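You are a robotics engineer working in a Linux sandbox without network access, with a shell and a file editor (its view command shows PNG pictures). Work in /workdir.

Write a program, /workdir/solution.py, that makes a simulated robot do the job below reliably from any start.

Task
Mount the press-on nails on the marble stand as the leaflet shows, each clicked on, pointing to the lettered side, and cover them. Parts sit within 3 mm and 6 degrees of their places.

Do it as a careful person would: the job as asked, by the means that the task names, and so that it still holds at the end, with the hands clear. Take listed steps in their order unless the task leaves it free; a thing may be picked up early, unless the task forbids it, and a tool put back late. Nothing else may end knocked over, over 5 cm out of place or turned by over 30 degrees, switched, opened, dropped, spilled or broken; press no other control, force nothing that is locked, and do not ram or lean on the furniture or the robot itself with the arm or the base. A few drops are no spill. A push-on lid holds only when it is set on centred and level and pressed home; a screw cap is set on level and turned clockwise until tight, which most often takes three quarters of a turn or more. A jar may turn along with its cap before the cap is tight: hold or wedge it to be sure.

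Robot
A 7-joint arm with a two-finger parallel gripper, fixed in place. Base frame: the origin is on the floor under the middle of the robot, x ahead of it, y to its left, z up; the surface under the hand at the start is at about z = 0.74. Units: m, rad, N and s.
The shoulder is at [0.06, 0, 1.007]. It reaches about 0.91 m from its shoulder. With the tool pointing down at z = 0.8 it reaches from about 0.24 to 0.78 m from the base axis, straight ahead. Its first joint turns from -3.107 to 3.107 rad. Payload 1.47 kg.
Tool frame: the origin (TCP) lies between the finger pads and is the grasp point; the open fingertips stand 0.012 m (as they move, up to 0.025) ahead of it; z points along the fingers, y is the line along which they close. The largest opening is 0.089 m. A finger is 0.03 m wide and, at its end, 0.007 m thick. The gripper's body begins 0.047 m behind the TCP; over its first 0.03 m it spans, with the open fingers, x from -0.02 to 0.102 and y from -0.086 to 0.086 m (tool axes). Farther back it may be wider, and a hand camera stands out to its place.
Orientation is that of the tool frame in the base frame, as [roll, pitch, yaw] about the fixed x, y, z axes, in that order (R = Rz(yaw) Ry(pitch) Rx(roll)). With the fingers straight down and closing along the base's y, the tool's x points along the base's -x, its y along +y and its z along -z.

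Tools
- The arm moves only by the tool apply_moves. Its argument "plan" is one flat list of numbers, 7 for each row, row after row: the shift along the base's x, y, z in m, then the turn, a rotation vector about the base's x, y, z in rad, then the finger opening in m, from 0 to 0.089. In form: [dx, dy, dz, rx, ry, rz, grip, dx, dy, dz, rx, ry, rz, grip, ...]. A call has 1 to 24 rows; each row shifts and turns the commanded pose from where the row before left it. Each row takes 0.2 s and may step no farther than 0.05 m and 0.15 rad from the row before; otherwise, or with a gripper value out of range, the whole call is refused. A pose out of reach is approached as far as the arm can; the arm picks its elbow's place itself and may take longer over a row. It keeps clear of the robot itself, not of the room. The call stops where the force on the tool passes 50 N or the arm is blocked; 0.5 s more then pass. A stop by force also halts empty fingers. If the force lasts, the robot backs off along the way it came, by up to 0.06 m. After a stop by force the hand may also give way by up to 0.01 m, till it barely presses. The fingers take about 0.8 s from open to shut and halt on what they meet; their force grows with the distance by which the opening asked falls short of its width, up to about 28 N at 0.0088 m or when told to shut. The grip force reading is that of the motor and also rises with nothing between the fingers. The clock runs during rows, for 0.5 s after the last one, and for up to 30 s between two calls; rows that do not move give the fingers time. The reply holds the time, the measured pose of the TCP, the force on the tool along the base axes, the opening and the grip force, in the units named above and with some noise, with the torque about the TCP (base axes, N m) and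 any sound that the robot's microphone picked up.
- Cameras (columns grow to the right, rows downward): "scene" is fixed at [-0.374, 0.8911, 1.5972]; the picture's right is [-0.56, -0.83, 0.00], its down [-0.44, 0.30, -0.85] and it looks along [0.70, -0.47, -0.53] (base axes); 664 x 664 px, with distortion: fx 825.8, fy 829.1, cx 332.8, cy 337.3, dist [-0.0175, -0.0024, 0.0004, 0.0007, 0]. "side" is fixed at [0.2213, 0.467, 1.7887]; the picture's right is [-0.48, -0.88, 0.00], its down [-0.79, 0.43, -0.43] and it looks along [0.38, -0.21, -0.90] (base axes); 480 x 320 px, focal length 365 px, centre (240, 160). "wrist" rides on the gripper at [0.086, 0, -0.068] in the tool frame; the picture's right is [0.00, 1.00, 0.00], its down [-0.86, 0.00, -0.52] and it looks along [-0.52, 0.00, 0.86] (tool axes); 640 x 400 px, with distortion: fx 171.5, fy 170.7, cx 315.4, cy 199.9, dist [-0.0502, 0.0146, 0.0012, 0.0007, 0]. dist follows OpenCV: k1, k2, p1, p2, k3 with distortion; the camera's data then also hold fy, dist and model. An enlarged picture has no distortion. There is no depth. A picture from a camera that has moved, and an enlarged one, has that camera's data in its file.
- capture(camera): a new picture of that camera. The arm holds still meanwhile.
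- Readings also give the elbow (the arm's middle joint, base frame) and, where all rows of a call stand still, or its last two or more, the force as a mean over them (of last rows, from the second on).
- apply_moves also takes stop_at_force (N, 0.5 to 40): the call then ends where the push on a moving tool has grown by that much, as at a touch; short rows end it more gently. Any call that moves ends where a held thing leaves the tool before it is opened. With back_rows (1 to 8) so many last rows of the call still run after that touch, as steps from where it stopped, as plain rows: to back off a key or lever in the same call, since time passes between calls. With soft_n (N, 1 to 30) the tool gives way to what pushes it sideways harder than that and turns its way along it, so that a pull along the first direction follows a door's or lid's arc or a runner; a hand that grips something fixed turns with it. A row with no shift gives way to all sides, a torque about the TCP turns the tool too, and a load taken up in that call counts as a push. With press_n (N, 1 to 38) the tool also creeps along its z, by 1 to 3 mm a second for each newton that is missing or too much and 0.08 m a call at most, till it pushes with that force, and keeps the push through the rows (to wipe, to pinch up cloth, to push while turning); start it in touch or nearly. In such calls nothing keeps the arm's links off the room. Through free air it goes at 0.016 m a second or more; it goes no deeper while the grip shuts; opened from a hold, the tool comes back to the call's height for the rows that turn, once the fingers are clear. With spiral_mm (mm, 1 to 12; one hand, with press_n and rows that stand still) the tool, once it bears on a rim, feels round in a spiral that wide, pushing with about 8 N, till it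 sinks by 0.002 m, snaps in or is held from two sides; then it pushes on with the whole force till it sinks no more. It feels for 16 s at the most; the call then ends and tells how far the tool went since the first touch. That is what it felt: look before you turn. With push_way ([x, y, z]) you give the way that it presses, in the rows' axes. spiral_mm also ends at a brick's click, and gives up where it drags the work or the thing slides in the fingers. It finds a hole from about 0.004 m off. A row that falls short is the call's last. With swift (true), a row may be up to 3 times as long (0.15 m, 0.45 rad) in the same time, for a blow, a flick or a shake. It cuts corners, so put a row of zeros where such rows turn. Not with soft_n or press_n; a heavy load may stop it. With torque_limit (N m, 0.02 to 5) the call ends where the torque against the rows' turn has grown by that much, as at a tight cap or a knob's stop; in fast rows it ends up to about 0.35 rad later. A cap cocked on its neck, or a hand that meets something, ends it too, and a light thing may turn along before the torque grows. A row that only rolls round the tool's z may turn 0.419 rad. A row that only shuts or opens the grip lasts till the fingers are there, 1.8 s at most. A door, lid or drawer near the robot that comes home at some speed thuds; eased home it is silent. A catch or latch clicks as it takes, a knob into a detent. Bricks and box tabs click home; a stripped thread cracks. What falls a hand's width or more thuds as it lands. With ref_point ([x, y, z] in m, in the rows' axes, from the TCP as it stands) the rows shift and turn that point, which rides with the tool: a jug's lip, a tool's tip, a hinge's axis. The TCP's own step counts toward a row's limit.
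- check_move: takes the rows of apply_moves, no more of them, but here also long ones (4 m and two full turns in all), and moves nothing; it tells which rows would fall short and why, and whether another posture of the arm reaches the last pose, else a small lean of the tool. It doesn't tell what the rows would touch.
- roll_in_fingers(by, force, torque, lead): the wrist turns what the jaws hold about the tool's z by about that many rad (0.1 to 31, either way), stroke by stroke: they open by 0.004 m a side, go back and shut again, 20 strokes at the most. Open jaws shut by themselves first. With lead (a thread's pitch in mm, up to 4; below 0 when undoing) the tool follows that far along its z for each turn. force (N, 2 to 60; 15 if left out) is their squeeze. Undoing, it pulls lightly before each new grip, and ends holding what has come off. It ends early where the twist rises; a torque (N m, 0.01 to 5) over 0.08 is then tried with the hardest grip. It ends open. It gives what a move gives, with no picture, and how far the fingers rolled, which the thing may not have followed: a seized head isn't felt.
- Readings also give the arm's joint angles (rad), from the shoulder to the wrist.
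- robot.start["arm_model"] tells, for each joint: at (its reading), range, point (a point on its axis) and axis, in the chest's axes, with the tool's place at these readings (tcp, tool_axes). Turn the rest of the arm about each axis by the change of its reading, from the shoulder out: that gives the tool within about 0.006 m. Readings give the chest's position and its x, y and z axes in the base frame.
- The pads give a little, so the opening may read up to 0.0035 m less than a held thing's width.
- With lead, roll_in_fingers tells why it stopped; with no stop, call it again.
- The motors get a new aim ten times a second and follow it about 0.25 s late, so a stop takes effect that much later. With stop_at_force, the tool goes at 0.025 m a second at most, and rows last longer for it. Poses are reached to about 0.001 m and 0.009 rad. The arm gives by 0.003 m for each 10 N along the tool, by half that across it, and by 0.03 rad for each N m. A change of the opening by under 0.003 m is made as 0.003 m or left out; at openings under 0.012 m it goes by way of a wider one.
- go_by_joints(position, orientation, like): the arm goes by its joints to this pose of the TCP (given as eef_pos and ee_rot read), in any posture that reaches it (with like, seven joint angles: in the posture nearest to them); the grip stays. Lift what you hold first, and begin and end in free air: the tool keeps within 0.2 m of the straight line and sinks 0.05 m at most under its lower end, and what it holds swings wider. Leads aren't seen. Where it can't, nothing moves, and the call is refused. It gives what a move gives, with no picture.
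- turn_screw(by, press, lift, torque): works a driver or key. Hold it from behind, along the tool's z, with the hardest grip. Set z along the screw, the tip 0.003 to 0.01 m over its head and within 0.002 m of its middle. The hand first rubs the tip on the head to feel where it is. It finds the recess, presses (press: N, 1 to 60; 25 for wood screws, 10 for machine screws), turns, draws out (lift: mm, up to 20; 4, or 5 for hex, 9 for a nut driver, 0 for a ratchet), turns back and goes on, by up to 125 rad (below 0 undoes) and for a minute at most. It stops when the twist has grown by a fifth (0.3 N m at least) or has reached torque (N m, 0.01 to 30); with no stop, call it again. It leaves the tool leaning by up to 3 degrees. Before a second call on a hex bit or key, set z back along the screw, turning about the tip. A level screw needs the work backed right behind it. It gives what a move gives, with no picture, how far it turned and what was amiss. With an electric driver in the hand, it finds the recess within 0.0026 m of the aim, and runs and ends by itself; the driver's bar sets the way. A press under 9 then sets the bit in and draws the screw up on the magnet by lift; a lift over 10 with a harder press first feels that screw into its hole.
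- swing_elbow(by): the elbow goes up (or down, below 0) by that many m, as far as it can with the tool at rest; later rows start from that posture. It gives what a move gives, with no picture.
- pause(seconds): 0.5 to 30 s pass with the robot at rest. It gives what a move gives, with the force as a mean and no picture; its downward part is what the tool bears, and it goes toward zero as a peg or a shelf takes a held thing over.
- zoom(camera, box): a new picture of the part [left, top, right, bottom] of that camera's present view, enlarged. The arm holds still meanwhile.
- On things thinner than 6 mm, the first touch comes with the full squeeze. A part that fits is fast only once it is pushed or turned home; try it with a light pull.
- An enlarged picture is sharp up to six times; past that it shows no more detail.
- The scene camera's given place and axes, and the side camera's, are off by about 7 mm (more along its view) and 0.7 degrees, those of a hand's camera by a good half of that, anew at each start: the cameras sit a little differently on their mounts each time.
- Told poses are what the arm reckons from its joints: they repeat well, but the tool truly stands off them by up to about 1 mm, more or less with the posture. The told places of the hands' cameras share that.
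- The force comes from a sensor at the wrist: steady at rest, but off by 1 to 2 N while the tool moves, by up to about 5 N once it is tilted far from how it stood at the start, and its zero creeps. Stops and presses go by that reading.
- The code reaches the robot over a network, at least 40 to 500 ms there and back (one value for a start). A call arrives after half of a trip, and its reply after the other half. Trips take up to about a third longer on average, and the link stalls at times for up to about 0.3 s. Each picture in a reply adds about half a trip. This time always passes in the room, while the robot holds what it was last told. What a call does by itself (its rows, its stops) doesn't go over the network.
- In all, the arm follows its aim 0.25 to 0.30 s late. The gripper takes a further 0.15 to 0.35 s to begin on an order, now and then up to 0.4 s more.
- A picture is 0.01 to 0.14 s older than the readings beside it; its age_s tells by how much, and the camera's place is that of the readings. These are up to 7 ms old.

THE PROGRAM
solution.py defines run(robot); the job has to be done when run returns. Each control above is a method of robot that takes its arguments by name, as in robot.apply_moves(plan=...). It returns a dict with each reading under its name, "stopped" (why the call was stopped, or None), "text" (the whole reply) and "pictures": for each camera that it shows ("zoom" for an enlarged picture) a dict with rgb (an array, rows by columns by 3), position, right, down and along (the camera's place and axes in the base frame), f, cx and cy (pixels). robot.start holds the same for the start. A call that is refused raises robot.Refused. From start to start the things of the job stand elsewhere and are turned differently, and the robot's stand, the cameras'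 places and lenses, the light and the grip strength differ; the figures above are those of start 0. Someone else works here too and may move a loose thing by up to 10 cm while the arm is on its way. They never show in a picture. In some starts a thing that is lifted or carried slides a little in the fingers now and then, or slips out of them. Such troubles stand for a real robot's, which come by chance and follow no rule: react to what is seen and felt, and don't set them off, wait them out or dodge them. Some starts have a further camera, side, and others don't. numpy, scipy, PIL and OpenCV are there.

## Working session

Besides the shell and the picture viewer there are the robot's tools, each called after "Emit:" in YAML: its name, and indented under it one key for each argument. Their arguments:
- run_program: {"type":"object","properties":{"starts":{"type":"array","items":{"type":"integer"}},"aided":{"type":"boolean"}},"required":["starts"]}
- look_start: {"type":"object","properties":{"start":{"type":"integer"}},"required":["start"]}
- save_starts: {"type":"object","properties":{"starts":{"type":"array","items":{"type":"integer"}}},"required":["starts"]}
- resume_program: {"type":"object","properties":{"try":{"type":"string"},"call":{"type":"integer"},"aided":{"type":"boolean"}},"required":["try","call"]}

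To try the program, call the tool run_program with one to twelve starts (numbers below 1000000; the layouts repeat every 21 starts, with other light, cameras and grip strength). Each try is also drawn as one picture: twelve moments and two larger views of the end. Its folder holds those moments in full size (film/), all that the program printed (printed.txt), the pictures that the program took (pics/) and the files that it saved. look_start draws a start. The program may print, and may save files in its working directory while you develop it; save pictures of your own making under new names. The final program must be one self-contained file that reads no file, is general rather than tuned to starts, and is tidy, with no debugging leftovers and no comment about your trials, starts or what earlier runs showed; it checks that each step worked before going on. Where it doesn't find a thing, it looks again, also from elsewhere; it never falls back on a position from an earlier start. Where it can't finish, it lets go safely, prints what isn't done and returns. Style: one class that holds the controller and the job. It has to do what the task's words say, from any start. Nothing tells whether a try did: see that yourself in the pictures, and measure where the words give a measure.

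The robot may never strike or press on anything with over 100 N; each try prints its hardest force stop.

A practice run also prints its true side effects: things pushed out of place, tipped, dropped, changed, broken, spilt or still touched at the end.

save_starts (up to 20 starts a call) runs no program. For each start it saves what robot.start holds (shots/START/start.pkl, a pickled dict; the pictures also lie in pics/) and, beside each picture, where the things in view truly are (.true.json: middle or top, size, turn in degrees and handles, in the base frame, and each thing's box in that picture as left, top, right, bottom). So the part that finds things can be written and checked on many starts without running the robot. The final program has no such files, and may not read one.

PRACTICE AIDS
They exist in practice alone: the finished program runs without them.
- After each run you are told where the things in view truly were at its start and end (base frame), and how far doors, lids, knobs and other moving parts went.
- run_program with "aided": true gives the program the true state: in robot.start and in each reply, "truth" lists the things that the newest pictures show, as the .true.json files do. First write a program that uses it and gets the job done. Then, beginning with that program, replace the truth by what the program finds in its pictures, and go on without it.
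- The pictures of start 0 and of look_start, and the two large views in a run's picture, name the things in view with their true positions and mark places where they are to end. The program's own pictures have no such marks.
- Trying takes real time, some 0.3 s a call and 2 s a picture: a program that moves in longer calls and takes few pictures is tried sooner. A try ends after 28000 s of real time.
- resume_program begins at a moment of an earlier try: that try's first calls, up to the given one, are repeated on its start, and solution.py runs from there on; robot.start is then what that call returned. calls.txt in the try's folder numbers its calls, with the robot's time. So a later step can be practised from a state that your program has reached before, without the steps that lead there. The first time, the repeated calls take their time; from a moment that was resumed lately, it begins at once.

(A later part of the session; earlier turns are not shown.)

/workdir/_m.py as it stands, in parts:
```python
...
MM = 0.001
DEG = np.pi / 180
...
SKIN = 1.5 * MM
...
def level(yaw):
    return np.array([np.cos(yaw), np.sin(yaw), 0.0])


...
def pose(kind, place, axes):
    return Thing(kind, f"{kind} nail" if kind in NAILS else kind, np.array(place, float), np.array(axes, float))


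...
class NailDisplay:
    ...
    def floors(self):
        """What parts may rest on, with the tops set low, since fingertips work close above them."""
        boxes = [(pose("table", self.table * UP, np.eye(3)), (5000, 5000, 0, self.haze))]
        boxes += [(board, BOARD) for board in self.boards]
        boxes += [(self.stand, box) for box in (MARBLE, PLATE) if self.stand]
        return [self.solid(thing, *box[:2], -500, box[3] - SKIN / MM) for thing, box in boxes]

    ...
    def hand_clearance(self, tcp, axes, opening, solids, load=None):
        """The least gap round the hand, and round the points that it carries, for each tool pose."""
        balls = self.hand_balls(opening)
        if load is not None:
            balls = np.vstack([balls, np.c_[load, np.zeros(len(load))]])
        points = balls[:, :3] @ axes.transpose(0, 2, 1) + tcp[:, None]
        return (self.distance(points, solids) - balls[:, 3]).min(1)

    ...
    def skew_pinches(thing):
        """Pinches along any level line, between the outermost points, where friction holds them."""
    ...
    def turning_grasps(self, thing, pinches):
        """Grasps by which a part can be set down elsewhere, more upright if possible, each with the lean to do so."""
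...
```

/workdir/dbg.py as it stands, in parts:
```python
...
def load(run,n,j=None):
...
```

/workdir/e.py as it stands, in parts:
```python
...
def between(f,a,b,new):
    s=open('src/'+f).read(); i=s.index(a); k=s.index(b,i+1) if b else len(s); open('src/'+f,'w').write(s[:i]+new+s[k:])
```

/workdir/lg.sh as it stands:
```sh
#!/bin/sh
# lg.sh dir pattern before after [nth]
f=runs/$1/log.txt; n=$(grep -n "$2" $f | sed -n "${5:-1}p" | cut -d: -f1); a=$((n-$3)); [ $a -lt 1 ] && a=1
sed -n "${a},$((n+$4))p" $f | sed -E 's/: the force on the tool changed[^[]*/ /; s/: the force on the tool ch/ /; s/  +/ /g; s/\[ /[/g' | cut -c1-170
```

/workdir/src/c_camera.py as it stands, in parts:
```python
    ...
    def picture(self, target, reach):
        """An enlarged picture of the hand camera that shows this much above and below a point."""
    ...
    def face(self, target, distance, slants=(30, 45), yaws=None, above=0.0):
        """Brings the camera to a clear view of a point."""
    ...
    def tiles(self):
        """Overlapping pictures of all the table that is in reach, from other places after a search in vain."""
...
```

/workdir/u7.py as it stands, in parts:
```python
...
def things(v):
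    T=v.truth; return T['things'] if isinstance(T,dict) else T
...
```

View /workdir/m.png

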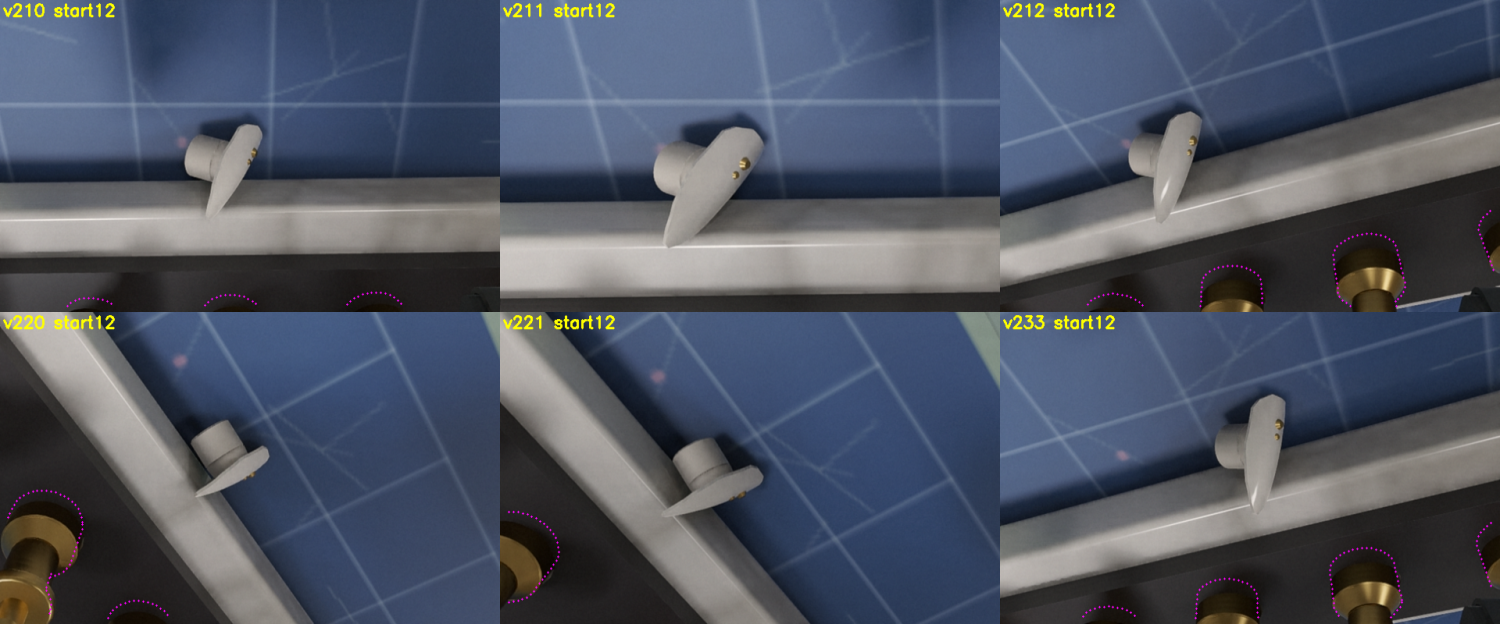

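```bash
cd /workdir; cat > z3.py <<'E'
from dbg import *
j,v=load('020_start12',211)
t=pose('white',np.array([520.8,46.1,745.5])*MM,Rotation.from_euler('xyz',[-35.3,-54.6,131.2],degrees=True).as_matrix())
j.parts.append(t); j.haze=0
print(j.stand.place, t.axes)
for name in ('square_pinches','skew_pinches'):
    P=getattr(j,name)(t)
    for p in P:
        g=j.turning_grasps(t,[p])
        print(name,(t.axes@p.line).round(2),'w%.1f'%(p.width*1e3),(t.place+t.axes@p.centre)*1e3,'cost %.1f'%p.cost,len(g),min([x.cost for x in g],default=0))
E
python3 z3.py
```

```text
[0.47 0.04 0.74] [[-0.38 -0.92  0.  ]
 [ 0.44 -0.18 -0.88]
 [ 0.82 -0.33  0.47]]
square_pinches [-0.92 -0.18 -0.33] w14.0 [521.41  35.75 749.48] cost 0.0 0 0
square_pinches [-0.92 -0.18 -0.33] w14.0 [520.46  36.84 751.52] cost 0.0 0 0
square_pinches [-0.38  0.44  0.82] w32.0 [519.87  34.26 754.54] cost 0.0 0 0
square_pinches [-0.38  0.44  0.82] w12.5 [520.82  42.13 747.63] cost 0.3 0 0
square_pinches [ 0.   -0.88  0.47] w16.8 [520.83  38.79 749.42] cost 0.0 0 0
skew_pinches [ 0.94  0.34 -0.  ] w17.0 [519.46  41.81 751.48] cost 2.5 0 0
skew_pinches [ 0.87  0.5  -0.  ] w17.5 [520.32  40.5  748.45] cost 1.8 0 0
skew_pinches [ 0.77  0.64 -0.  ] w17.8 [519.94  40.93 749.25] cost 1.4 0 0
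skew_pinches [ 0.64  0.77 -0.  ] w18.3 [521.36  39.33 746.42] cost 1.2 0 0
skew_pinches [ 0.5   0.87 -0.  ] w19.7 [523.66  37.33 743.51] cost 2.2 0 0
skew_pinches [ 0.34  0.94 -0.  ] w21.0 [524.46  36.96 744.42] cost 2.3 0 0
skew_pinches [0.17 0.98 0.  ] w21.9 [525.05  37.05 745.19] cost 2.1 0 0
skew_pinches [0. 1. 0.] w22.7 [524.92  37.39 745.95] cost 2.1 0 0
skew_pinches [-0.17  0.98  0.  ] w23.3 [524.19  37.75 746.51] cost 2.1 0 0
skew_pinches [-0.34  0.94  0.  ] w23.7 [520.9   36.93 745.11] cost 1.8 0 0
skew_pinches [-0.5   0.87  0.  ] w23.9 [521.12  36.69 744.55] cost 1.5 0 0
skew_pinches [-0.64  0.77  0.  ] w23.7 [521.97  37.12 744.72] cost 1.6 0 0
skew_pinches [-0.77  0.64  0.  ] w23.0 [521.7   36.73 744.43] cost 1.8 0 0
skew_pinches [-0.87  0.5   0.  ] w21.7 [522.36  37.62 744.49] cost 1.8 0 0
skew_pinches [-0.94  0.34  0.  ] w20.5 [522.36  37.85 744.92] cost 2.5 0 0
```

```bash
cd /workdir; cat >> z3.py <<'E'
print()
old=j.clear_grasps
def cg(thing,group):
    r=old(thing,group)
    if group:
        tcp,axes=np.array([g.tcp for g in group]),np.array([g.axes for g in group])
        low=j.hand_clearance(tcp,axes,group[0].width,j.floors())
        print('  group',len(group),'floor ok',(low>SKIN+.6*MM).sum(),'best %.1f'%(low.max()*1e3),'clear',len(r))
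    else: print('  empty')
    return r
j.clear_grasps=cg
for p in j.skew_pinches(t):
    print((t.axes@p.line).round(2),(t.axes@p.skew*1e3).round(1)); j.turning_grasps(t,[p])
E
python3 z3.py | tail -31
```

```text
[ 0.94  0.34 -0.  ] [ 7.1  5.1 -3.7]
  group 2358 floor ok 0 best -6.6 clear 0
[ 0.87  0.5  -0.  ] [ 6.6  6.  -1.5]
  group 2556 floor ok 0 best -6.2 clear 0
[ 0.77  0.64 -0.  ] [ 6.2  6.4 -0.7]
  group 2880 floor ok 0 best -4.5 clear 0
[ 0.64  0.77 -0.  ] [5.5 7.1 0.5]
  group 3276 floor ok 0 best -2.0 clear 0
[ 0.5   0.87 -0.  ] [2.8 9.4 3.2]
  group 2574 floor ok 0 best -0.8 clear 0
[ 0.34  0.94 -0.  ] [ 1.3 10.6  3.8]
  group 2358 floor ok 0 best -0.4 clear 0
[0.17 0.98 0.  ] [ 0.2 10.9  3.6]
  group 2574 floor ok 0 best 0.5 clear 0
[0. 1. 0.] [-1.1 11.1  3.9]
  group 2592 floor ok 0 best 1.1 clear 0
[-0.17  0.98  0.  ] [-2.9 11.1  4.1]
  group 2556 floor ok 0 best 1.4 clear 0
[-0.34  0.94  0.  ] [-5.1 10.6  3.1]
  group 2628 floor ok 0 best 0.2 clear 0
[-0.5   0.87  0.  ] [-6.  10.   2.2]
  group 2844 floor ok 0 best -1.5 clear 0
[-0.64  0.77  0.  ] [-6.9  9.6  2. ]
  group 2790 floor ok 0 best -3.0 clear 0
[-0.77  0.64  0.  ] [-7.1  9.2  1.7]
  group 2484 floor ok 0 best -6.6 clear 0
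[-0.87  0.5   0.  ] [-7.8  7.9  0.8]
  group 2376 floor ok 0 best -6.8 clear 0
[-0.94  0.34  0.  ] [-7.8  8.1  1.2]
  group 1710 floor ok 0 best -8.6 clear 0
```

```bash
cd /workdir; for s in 4 7 9 14; do echo == $s; n=$(grep -n "CHAOS drop <cover" runs/020_start$s/log.txt | tail -1 | cut -d: -f1); sed -n "$n,\$p" runs/020_start$s/log.txt | sed -E 's/ +/ /g; s/\[ /[/g' | grep "CHAOS\|recognise\|face_cover\|note" | cut -c1-130 | head -9; done; python3 - <<'E'
from u7 import *
import glob
for s in (4,7,9,14):
    run='020_start%d'%s
    n=len(glob.glob('runs/'+run+'/v*.pkl'))
    for k in range(n,n-60,-1):
        j,v=load(run,k)
        c=[t for t in things(v) if 'cover' in t['name']]
        if c: print(s,k,c[0]); break
E
```

```text
== 4
1774.8 #1429 CHAOS drop <cover [692.2 48.9 854.1] rpy[0.5 -0. -86.2] s0.92>
== 7
2274.9 #1689 CHAOS drop <cover [599.9 176.4 855. ] rpy[0.6 1.5 131.3] s0.89>
2288.9 #1702 recognise [v194 v195] <cover [556.8 172.2 754. ] rpy[-1.8 7.4 -21.3] s0.69> d [2.01 0.4 3.61] 
2288.9 #1702 note <cover [556.8 172.2 754. ] rpy[-1.8 7.4 -21.3] s0.69> [v194 v195]
2288.9 #1703 face_cover v196 <cover [558.6 173.6 754. ] rpy[0. 0. -53.7] s0.17> d [1.84 1.38 0. ] [0. 0. 36.3]
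2296.2 #1709 recognise [v197 v198] <cover [555.3 176.7 754.5] rpy[-0.1 9.7 -21.2] s0.83> d [-0.04 -0.04 -1.4 ] 
2296.2 #1709 note <cover [555.3 176.7 754.5] rpy[-0.1 9.7 -21.2] s0.83> [v197 v198]
2296.2 #1710 face_cover v199 <cover [555.3 176.7 754.5] rpy[0. 0. -64.9] s0.27> d [0. 0. 0.] [0. 0. 25.1]
2303.4 #1716 recognise [v200 v201] <cover [551.5 178.8 754.8] rpy[0.9 12.4 -19.4] s0.86> d [-0.57 0.21 -0.25] 
2303.4 #1716 note <cover [551.5 178.8 754.8] rpy[0.9 12.4 -19.4] s0.86> [v200 v201]
== 9
1823.1 #1531 CHAOS drop <cover [566.9 -92.2 831. ] rpy[0.1 -0.1 -89.7] s0.82>
1835.7 #1544 recognise [v171 v172] <cover [620. -88.2 680.8] rpy[-3.5 -5.7 -14.7] s0.41> d [10.42 8.64 -11.37] 
1835.7 #1544 recognise [v171 v172] <cover [601.2 -137.8 705.2] rpy[47.1 -6.4 172. ] s0.38> d [10.89 6.26 -10.77] 
1842.9 #1550 recognise [v173 v174] <cover [624.3 -83.7 679.6] rpy[2.2 -4.3 -11.7] s0.43> d [5.47 5.82 0.79] 
1842.9 #1550 recognise [v173 v174] <cover [596.2 -105.8 685. ] rpy[22.7 -3.7 143.4] s0.32> d [4.22 5.98 0.44] 
1850.0 #1556 recognise [v175 v176] <cover [617.8 -78.2 673.5] rpy[1.8 1.1 6.5] s0.29> d [4.29 10.31 -5.36] 
1850.0 #1556 recognise [v175 v176] <cover [662. -22.1 742.4] rpy[85. -7.8 -33.9] s0.46> d [4.36 7.09 -4.94] 
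1856.3 #1562 recognise [v177 v178] <cover [615.1 -80. 670.4] rpy[-1. 2.7 -12.5] s0.35> d [0.26 15.24 -21.47] 
1856.3 #1562 recognise [v177 v178] <cover [575.8 -118.8 703.6] rpy[46.9 4.7 121.5] s0.40> d [1.67 8.12 -12.09] 
== 14
1705.6 #1292 CHAOS drop <cover [616. 2.8 853.7] rpy[0.3 1.1 -95.3] s0.82>
1767.7 #1346 recognise [v160 v161] <cover [693.1 9.7 691.8] rpy[-6.3 -9.7 15.7] s0.31> d [6.42 -4.95 -18.81] 
1767.7 #1346 recognise [v160 v161] <cover [697.4 -7.8 694.1] rpy[20.6 4.4 -149.5] s0.54> d [7.05 -7.03 -20.05] 
1775.2 #1352 recognise [v162 v163] <cover [690.4 -11. 704.9] rpy[-22.1 -12. 5. ] s0.18> d [-0.76 -2.93 -7.75] 
1775.2 #1352 recognise [v162 v163] <cover [719.4 -11.4 714.9] rpy[39.8 -13.1 -105.5] s0.43> d [2.26 -4.72 -9.62] 
1782.9 #1358 recognise [v164 v165] <cover [702.1 10.9 699.4] rpy[-3.6 -20.1 6.7] s0.47> d [-2.1 -0.91 -2.77] 
1782.9 #1358 recognise [v164 v165] <cover [750.2 18.2 765.9] rpy[88.9 1.9 -85.6] s0.75> d [-2.62 -1.12 -5.11] 
1782.9 #1358 note <cover [750.2 18.2 765.9] rpy[88.9 1.9 -85.6] s0.75> [v164 v165]
1782.9 #1359 face_cover v166 <cover [749.8 17.9 765.9] rpy[0. 0. -53.6] s0.21> d [-0.4 -0.3 0. ] [0. 0. 36.4]
4 249 {'name': 'clear dust cover', 'centre': [0.757, 0.061, 0.768], 'size': [0.228, 0.056, 0.084], 'yaw': -89.0, 'tilt': 90, 'foot_top_z': [0.74, 0.796]}
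7 337 {'name': 'clear dust cover', 'centre': [0.562, 0.173, 0.796], 'size': [0.228, 0.056, 0.084], 'yaw': -67.0, 'tilt': 9, 'foot_top_z': [0.74, 0.852]}
9 416 {'name': 'clear dust cover', 'centre': [0.69, -0.083, 0.777], 'size': [0.228, 0.056, 0.084], 'yaw': -97.0, 'tilt': 140, 'foot_top_z': [0.726, 0.829]}
14 324 {'name': 'clear dust cover', 'centre': [0.644, 0.01, 0.768], 'size': [0.228, 0.056, 0.084], 'yaw': -85.0, 'tilt': 90, 'foot_top_z': [0.74, 0.796]}
```

```bash
cd /workdir; ./lg.sh 020_start4 "CHAOS drop <cover" 0 14; grep -n "search$" runs/020_start4/log.txt | tail -3; python3 dbg.py 020_start7 193 196 197 020_start9 170 171 177 020_start14 158 164 166 raw
```

```text
1774.8 #1429 CHAOS drop <cover [692.2 48.9 854.1] rpy[0.5 -0. -86.2] s0.92>
1776.2 #1430 ! thud [632.1 46.1 949. ] [0.1 -0.5 -0.1] w28.0
1777.3 #1431 SETBACK the cover was dropped on purpose
1777.3 #1431 SETBACK the cover was dropped on purpose
1777.3 #1431 let_go
1777.3 #1431 search
1781.7 #1436 inspect [cover] [602.6 193.3 814.7]
1786.0 #1440 search
1786.0 #1440 survey
1821.8 #1472 fit board [v176 v177 v178 ..] s0.69 d [0.48 2.24 0. ] [0. 0. -1.34]
1821.8 #1472 fit board [v176 v177 v178 ..] s0.83 d [2.18 -1.09 0. ] [0. 0. -1.99]
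1821.8 #1472 fit leaflet [v176 v177 v178 ..] s0.86 d [-0.84 2.86 0. ] [0. 0. -0.8]
1821.8 #1472 inspect [cover] [801.1 -466.3 814.7]
1833.5 #1479 inspect [cover] [334. 579. 814.7]
1850.9 #1488 inspect [cover] [366.6 619.8 814.7]
1030:2134.0 #1721  search
1040:2175.4 #1757  search
1051:2238.4 #1810  search
```

View /workdir/m.png

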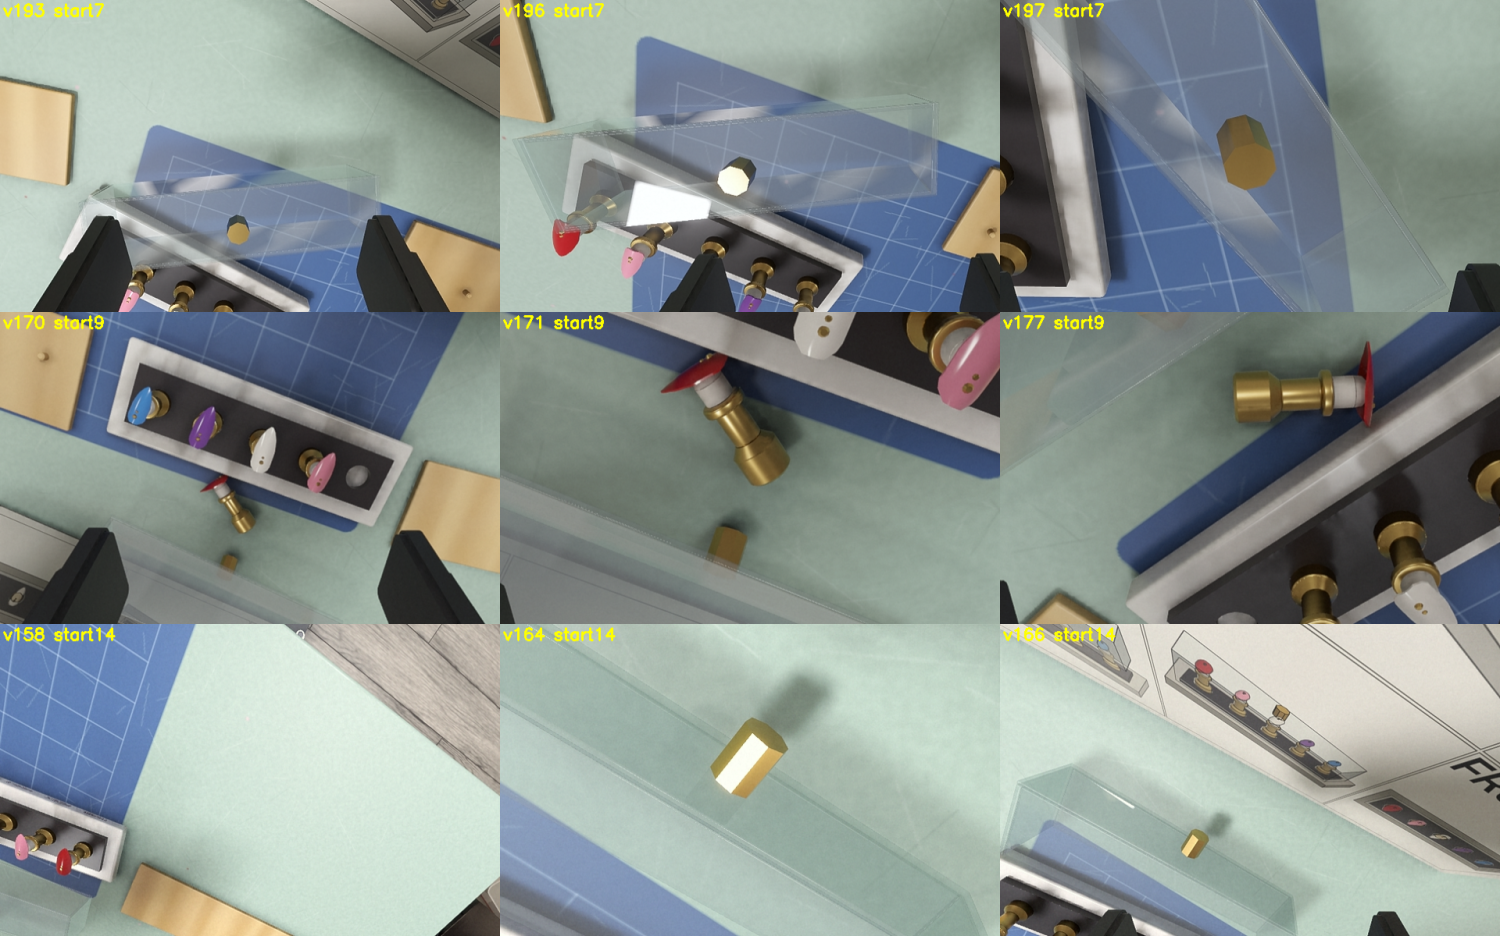

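```bash
cd /workdir; cp -r src src_v4; cat e.py; cat > q1.py <<'E'
from e import *
between('src/c_camera.py','    def tiles(self):','            yield self.picture(target, 0.18)','''    def tiles(self):
        """Overlapping pictures of all the table that is in reach, from other places after each search in vain."""
        side = 1 if self.tcp[1] >= 0 else -1
        far, near = TILES[self.vain_searches % 2]
        for radius, slant, yaw in [(0.68, 30, a) for a in far] + [(0.37, 8, a) for a in near]:
            if self.vain_searches > 1:
                radius, slant, yaw = np.array([radius, slant, yaw]) + self.chance.uniform(-1, 1, 3) * (0.06, 8, 3)
            yaw *= side * DEG
            target = np.r_[self.shoulder[:2], self.table] + radius * level(yaw)
            try:
                self.face(target, 0.36 / np.cos(slant * DEG), (slant,), yaw + np.array([0, -10, 10]) * DEG, 20 * DEG)
            except Setback as setback:
                print(f"A view is left out: {setback}.")
''')
E
python3 q1.py; sed -n 72,98p src/c_camera.py; grep -n 'failures\["search"\]' src/*.py;  python3 dbg.py 020_start14 160 161 162 163 020_start4 174 175 176 177 178 raw
```

```text
import re
def sub(f,a,b,n=1):
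    s=open('src/'+f).read(); assert s.count(a)>=1,(f,a); assert n!=1 or s.count(a)==1,(f,a,s.count(a)); open('src/'+f,'w').write(s.replace(a,b))
def between(f,a,b,new):
    s=open('src/'+f).read(); i=s.index(a); k=s.index(b,i+1) if b else len(s); open('src/'+f,'w').write(s[:i]+new+s[k:])

    def sidestep(self):
        """Shifts the camera for the second picture of a pair."""
        spots = self.tcp + np.array([0.06 * side * self.axes[:, 1] + rise * UP for rise in (0.01, 0.05) for side in (1, -1)])
        axes, solids = np.array([self.axes] * len(spots)), self.solids()
        joints, miss = self.inverse(spots, axes, [self.joints] * len(spots))
        gap = np.minimum(self.hand_clearance(spots, axes, self.grip, solids), self.arm_clearance(joints, solids))
        free = (gap > 0.012) & (miss < MM)
        if not free.any():
            raise Setback("there was no room for a second picture")
        self.move(spots[free.argmax()])
        self.settle()

    def tiles(self):
        """Overlapping pictures of all the table that is in reach, from other places after a search in vain."""
        side = 1 if self.tcp[1] >= 0 else -1
        for radius, slant, yaw in [(0.68, 30, a) for a in (44, 15, -15, -44)] + [(0.37, 8, a) for a in (-40, 0, 40)]:
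            if self.failures["search"]:
                radius, slant, yaw = np.array([radius, slant, 1.25 * yaw]) + self.chance.uniform(-1, 1, 3) * (0.06, 8, 12)
            yaw *= side * DEG
            target = np.r_[self.shoulder[:2], self.table] + radius * level(yaw)
            try:
                self.face(target, 0.36 / np.cos(slant * DEG), (slant,), yaw + np.array([0, -10, 10]) * DEG, 20 * DEG)
            except Setback as setback:
                print(f"A view is left out: {setback}.")
            yield self.picture(target, 0.18)

src/c_camera.py:89:            if self.failures["search"]:
src/g_find.py:80:                self.failures["search"] if near is None else self.distance(near, [self.solid(self.stand, *MARBLE)]) < 0):Traceback (most recent call last):
  File "/workdir/q1.py", line 2, in <module>
    between('src/c_camera.py','    def tiles(self):','            yield self.picture(target, 0.18)','''    def tiles(self):
    ~~~~~~~^^^^^^^^^^^^^^^^^^^^^^^^^^^^^^^^^^^^^^^^^^^^^^^^^^^^^^^^^^^^^^^^^^^^^^^^^^^^^^^^^^^^^^^^^^^^^^^^^^^^^^^^^^^^^^^^
            """Overlapping pictures of all the table that is in reach, from other places after each search in vain."""
            ^^^^^^^^^^^^^^^^^^^^^^^^^^^^^^^^^^^^^^^^^^^^^^^^^^^^^^^^^^^^^^^^^^^^^^^^^^^^^^^^^^^^^^^^^^^^^^^^^^^^^^^^^^
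    ...<10 lines>...
                    print(f"A view is left out: {setback}.")
                    ^^^^^^^^^^^^^^^^^^^^^^^^^^^^^^^^^^^^^^^^
    ''')
    ^^^^
  File "/workdir/e.py", line 5, in between
    s=open('src/'+f).read(); i=s.index(a); k=s.index(b,i+1) if b else len(s); open('src/'+f,'w').write(s[:i]+new+s[k:])
      ~~~~^^^^^^^^^^
FileNotFoundError: [Errno 2] No such file or directory: 'src/src/c_camera.py'
```

View /workdir/m.png

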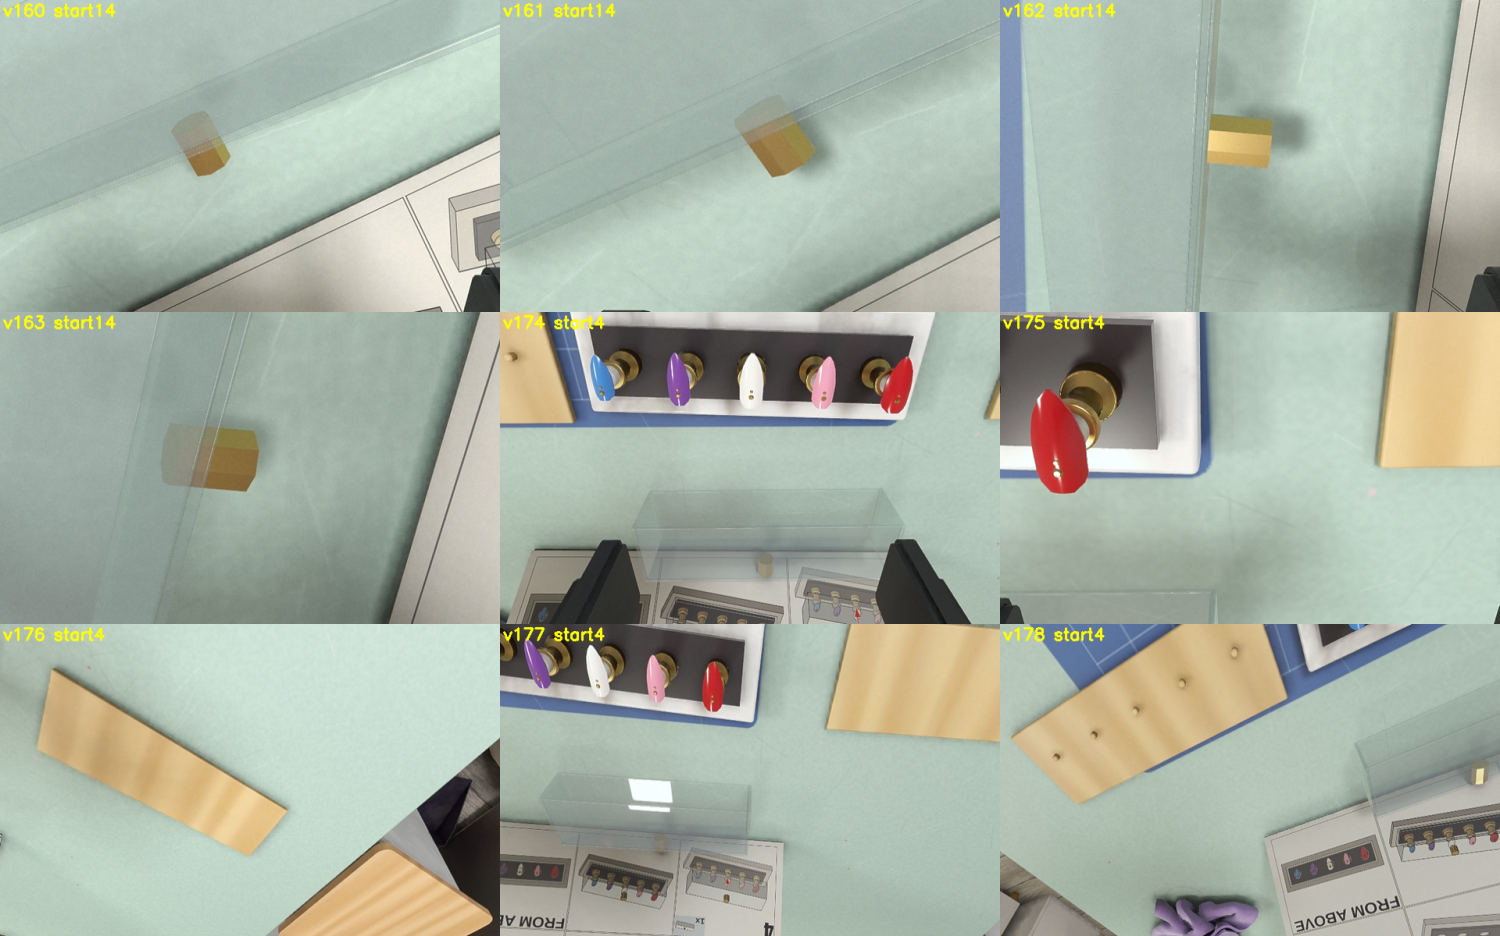

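```bash
cd /workdir; sed -i "s#'src/c_camera.py'#'c_camera.py'#" q1.py; python3 q1.py; for r in 017_start10 020_start1 020_start4; do echo == $r; ./lg.sh $r "SETBACK the cover slipped" 6 0; done; grep -c "pick <cover" runs/01[6-9]*/log.txt runs/02*/log.txt | awk -F: '{s+=$2} END{print s}'; cat y7.py; python3 y7.py | tail -40
```

```text
== 017_start10
1743.7 #1240 reach 7s [387.1 258.2 859.1] err [-0.9 0.23 0.1 ] [-0.09 0.07 0.27]
1748.8 #1244 reach 5s [387.1 258.2 839.1] err [0.3 0.43 -0.16] [-0.09 0.08 -0.3 ]
1751.9 #1246 feel_down 4.8 False [0.1 -0.2 -4.2] [-0.3 0.3 0.4]
1753.5 #1247 hold [0.3 -0.15 94.74] w16.1 <cover [387.1 258.2 740. ] rpy[0. 0. -55.2] s0.84>
1754.9 #1248 insert 0
1759.4 #1251 ! None the held thing left the tool; the comm [408.8 160.4 920.7] [-0.3 0.1 0.5] w0.0
1759.4 #1251 SETBACK the cover slipped out of the fingers
== 020_start1
1446.4 #1130 face_cover v137 <cover [638.1 106. 739.6] rpy[0. 0. -90.1] s0.75> d [-0.2 0. 0. ] [0. 0. -0.3]
1451.2 #1134 reach 5s [638.1 106. 858.7] err [0.31 0.45 0.3 ] [-0.03 -0. 0.15]
1453.9 #1136 reach 3s [638.1 106. 838.7] err [0.21 0.05 -0.59] [-0.03 -0. 0.15]
1456.7 #1138 feel_down 4.4 False [0.1 -0.1 -4.3] [-0.1 -0.2 -0.5]
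1457.9 #1139 hold [0.31 0.15 94.21] w16.1 <cover [638.1 105.9 739.6] rpy[-0. -0.1 -89.9] s0.91>
1459.2 #1140 ! None stopped in row 3: the held thing left [638. 105.6 858.1] [0.1 -0.4 -0.8] w0.0
1459.2 #1140 SETBACK the cover slipped out of the fingers
== 020_start4
1727.3 #1382 reach 3s [707.9 61.4 838.8] err [0.22 -0.03 0.22] [0.09 0.01 -0.05]
1730.2 #1384 feel_down 5.2 False [-0.1 0.1 -5.7] [-0.1 -0.2 0.5]
1732.1 #1386 reach 2s [707.9 61.4 833.8] err [0.12 0.07 -0.48] [0.09 0.01 -0.05]
1733.3 #1387 hold [0.76 -0.52 93.72] w16.0 <cover [707.9 61.3 739.7] rpy[0.3 0.3 95.6] s0.72>
1734.6 #1388 insert 0
1736.2 #1389 ! thud the held thing left the tool; the comm [707.7 62.6 950.4] [0.2 -0.4 0.1] w0.0
1736.2 #1389 SETBACK the cover slipped out of the fingers
34
import re,glob,sys
n=0;tot=0
for f in sorted(glob.glob('runs/0[12][0-9]_*/log.txt')):
    if f[5:8]<'015': continue
    L=open(f).read().split('\n'); c=0;k=0
    for i,l in enumerate(L):
        if ' pick ' in l: p=i; h=None
        if ' hold ' in l and 'p' in dir() and h is None: h=i; c+=1
        if 'slipped out' in l and 'slipped' not in L[i-1]:
            k+=1
            t0=float(L[h].split('#')[0]); t1=float(l.split('#')[0]); dc=int(l.split('#')[1].split()[0])-int(L[h].split('#')[1].split()[0])
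            ctx=[x.split()[2] for x in L[h+1:i] if x.split()[2] in('insert','set_aside','line_up','press','reach','feel_down')]
            print(f[5:16],l.split('SETBACK the')[1][:11],'dt %.0f calls %d'%(t1-t0,dc),ctx[-3:],re.search(r'<\w+ (\[[^]]*\])',L[h])[1])
    n+=k;tot+=c
print(n,tot)
016_start1/  holder sli dt 2 calls 1 [] [505.7 500.8 750.3]
016_start1/  holder sli dt 2 calls 2 ['set_aside'] [499.2 374.3 750.4]
016_start1/  holder sli dt 3 calls 2 ['insert'] [419.3 300.5 740.5]
016_start1/  holder sli dt 6 calls 3 ['set_aside'] [488.3 266.5 749.1]
016_start2/  red nail s dt 3 calls 2 ['insert'] [ 419.6 -217.9  739.8]
016_start2/  pink nail  dt 6 calls 4 ['set_aside'] [394.4 -50.4 747. ]
016_start3/  red nail s dt 6 calls 4 ['insert'] [ 588.2 -222.5  749.5]
017_start10  red nail s dt 5 calls 3 ['insert'] [ 677.4 -142.7  740.3]
017_start10  cover slip dt 6 calls 4 ['insert'] [387.1 258.2 740. ]
017_start12  holder sli dt 19 calls 11 ['insert', 'line_up'] [538.6 355.6 748.7]
017_start13  blue nail  dt 5 calls 3 ['insert'] [ 389.9 -181.3  740.3]
017_start13  blue nail  dt 9 calls 5 ['set_aside'] [ 362.9 -106.6  747.1]
017_start14  holder sli dt 6 calls 3 ['insert'] [389.2 339.7 740. ]
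017_start14  red nail s dt 7 calls 5 ['insert'] [ 389.5 -260.6  740.4]
017_start17  holder sli dt 6 calls 5 ['insert'] [470.9 346.5 740.6]
017_start17  holder sli dt 7 calls 5 ['set_aside'] [733.4 456.4 739.1]
017_start17  white nail dt 2 calls 2 ['insert'] [ 645.  -290.5  739.9]
018_start12  white nail dt 5 calls 4 ['set_aside'] [ 659.6 -406.7  740.1]
018_start17  pink nail  dt 5 calls 4 ['set_aside'] [422.2 133.9 746.4]
018_start19  holder sli dt 3 calls 2 ['insert'] [540.5 257.1 747. ]
018_start19  holder sli dt 3 calls 2 ['insert'] [389.4  62.1 739.3]
018_start6/  holder sli dt 5 calls 3 ['insert'] [590.5 306.  748. ]
018_start6/  pink nail  dt 3 calls 2 ['insert'] [ 450.7 -141.2  741. ]
018_start7/  red nail s dt 5 calls 3 ['insert'] [ 638.1 -221.9  743.2]
018_start7/  white nail dt 8 calls 5 ['insert'] [ 633.1 -329.1  743.6]
018_start7/  white nail dt 5 calls 3 ['set_aside'] [ 564.4 -124.9  753.6]
019_start19  purple nai dt 5 calls 3 ['insert'] [ 539.5 -345.6  748.2]
019_start3/  holder sli dt 4 calls 2 ['set_aside'] [590.4 590.2 749. ]
020_start1/  cover slip dt 1 calls 1 [] [638.1 105.9 739.6]
020_start12  holder sli dt 8 calls 5 ['insert'] [390.4 338.4 740.7]
020_start12  holder sli dt 4 calls 3 ['set_aside'] [479.2 256.  749.3]
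020_start4/  holder sli dt 3 calls 2 ['set_aside'] [684.4 363.7 749.9]
020_start4/  white nail dt 5 calls 3 ['insert'] [ 686.3 -346.9  738.9]
020_start4/  cover slip dt 3 calls 2 ['insert'] [707.9  61.3 739.7]
020_start7/  holder sli dt 4 calls 3 ['set_aside'] [474.3 475.4 748.8]
020_start7/  purple nai dt 3 calls 3 ['insert'] [ 537.2 -144.5  748.2]
020_start9/  pink nail  dt 2 calls 2 ['set_aside'] [444.5 -47.9 754.4]
020_start9/  red nail s dt 1 calls 1 [] [ 390.  -313.8  747. ]
020_start9/  red nail s dt 6 calls 5 ['set_aside'] [ 390.  -191.8  745.7]
42 674
```

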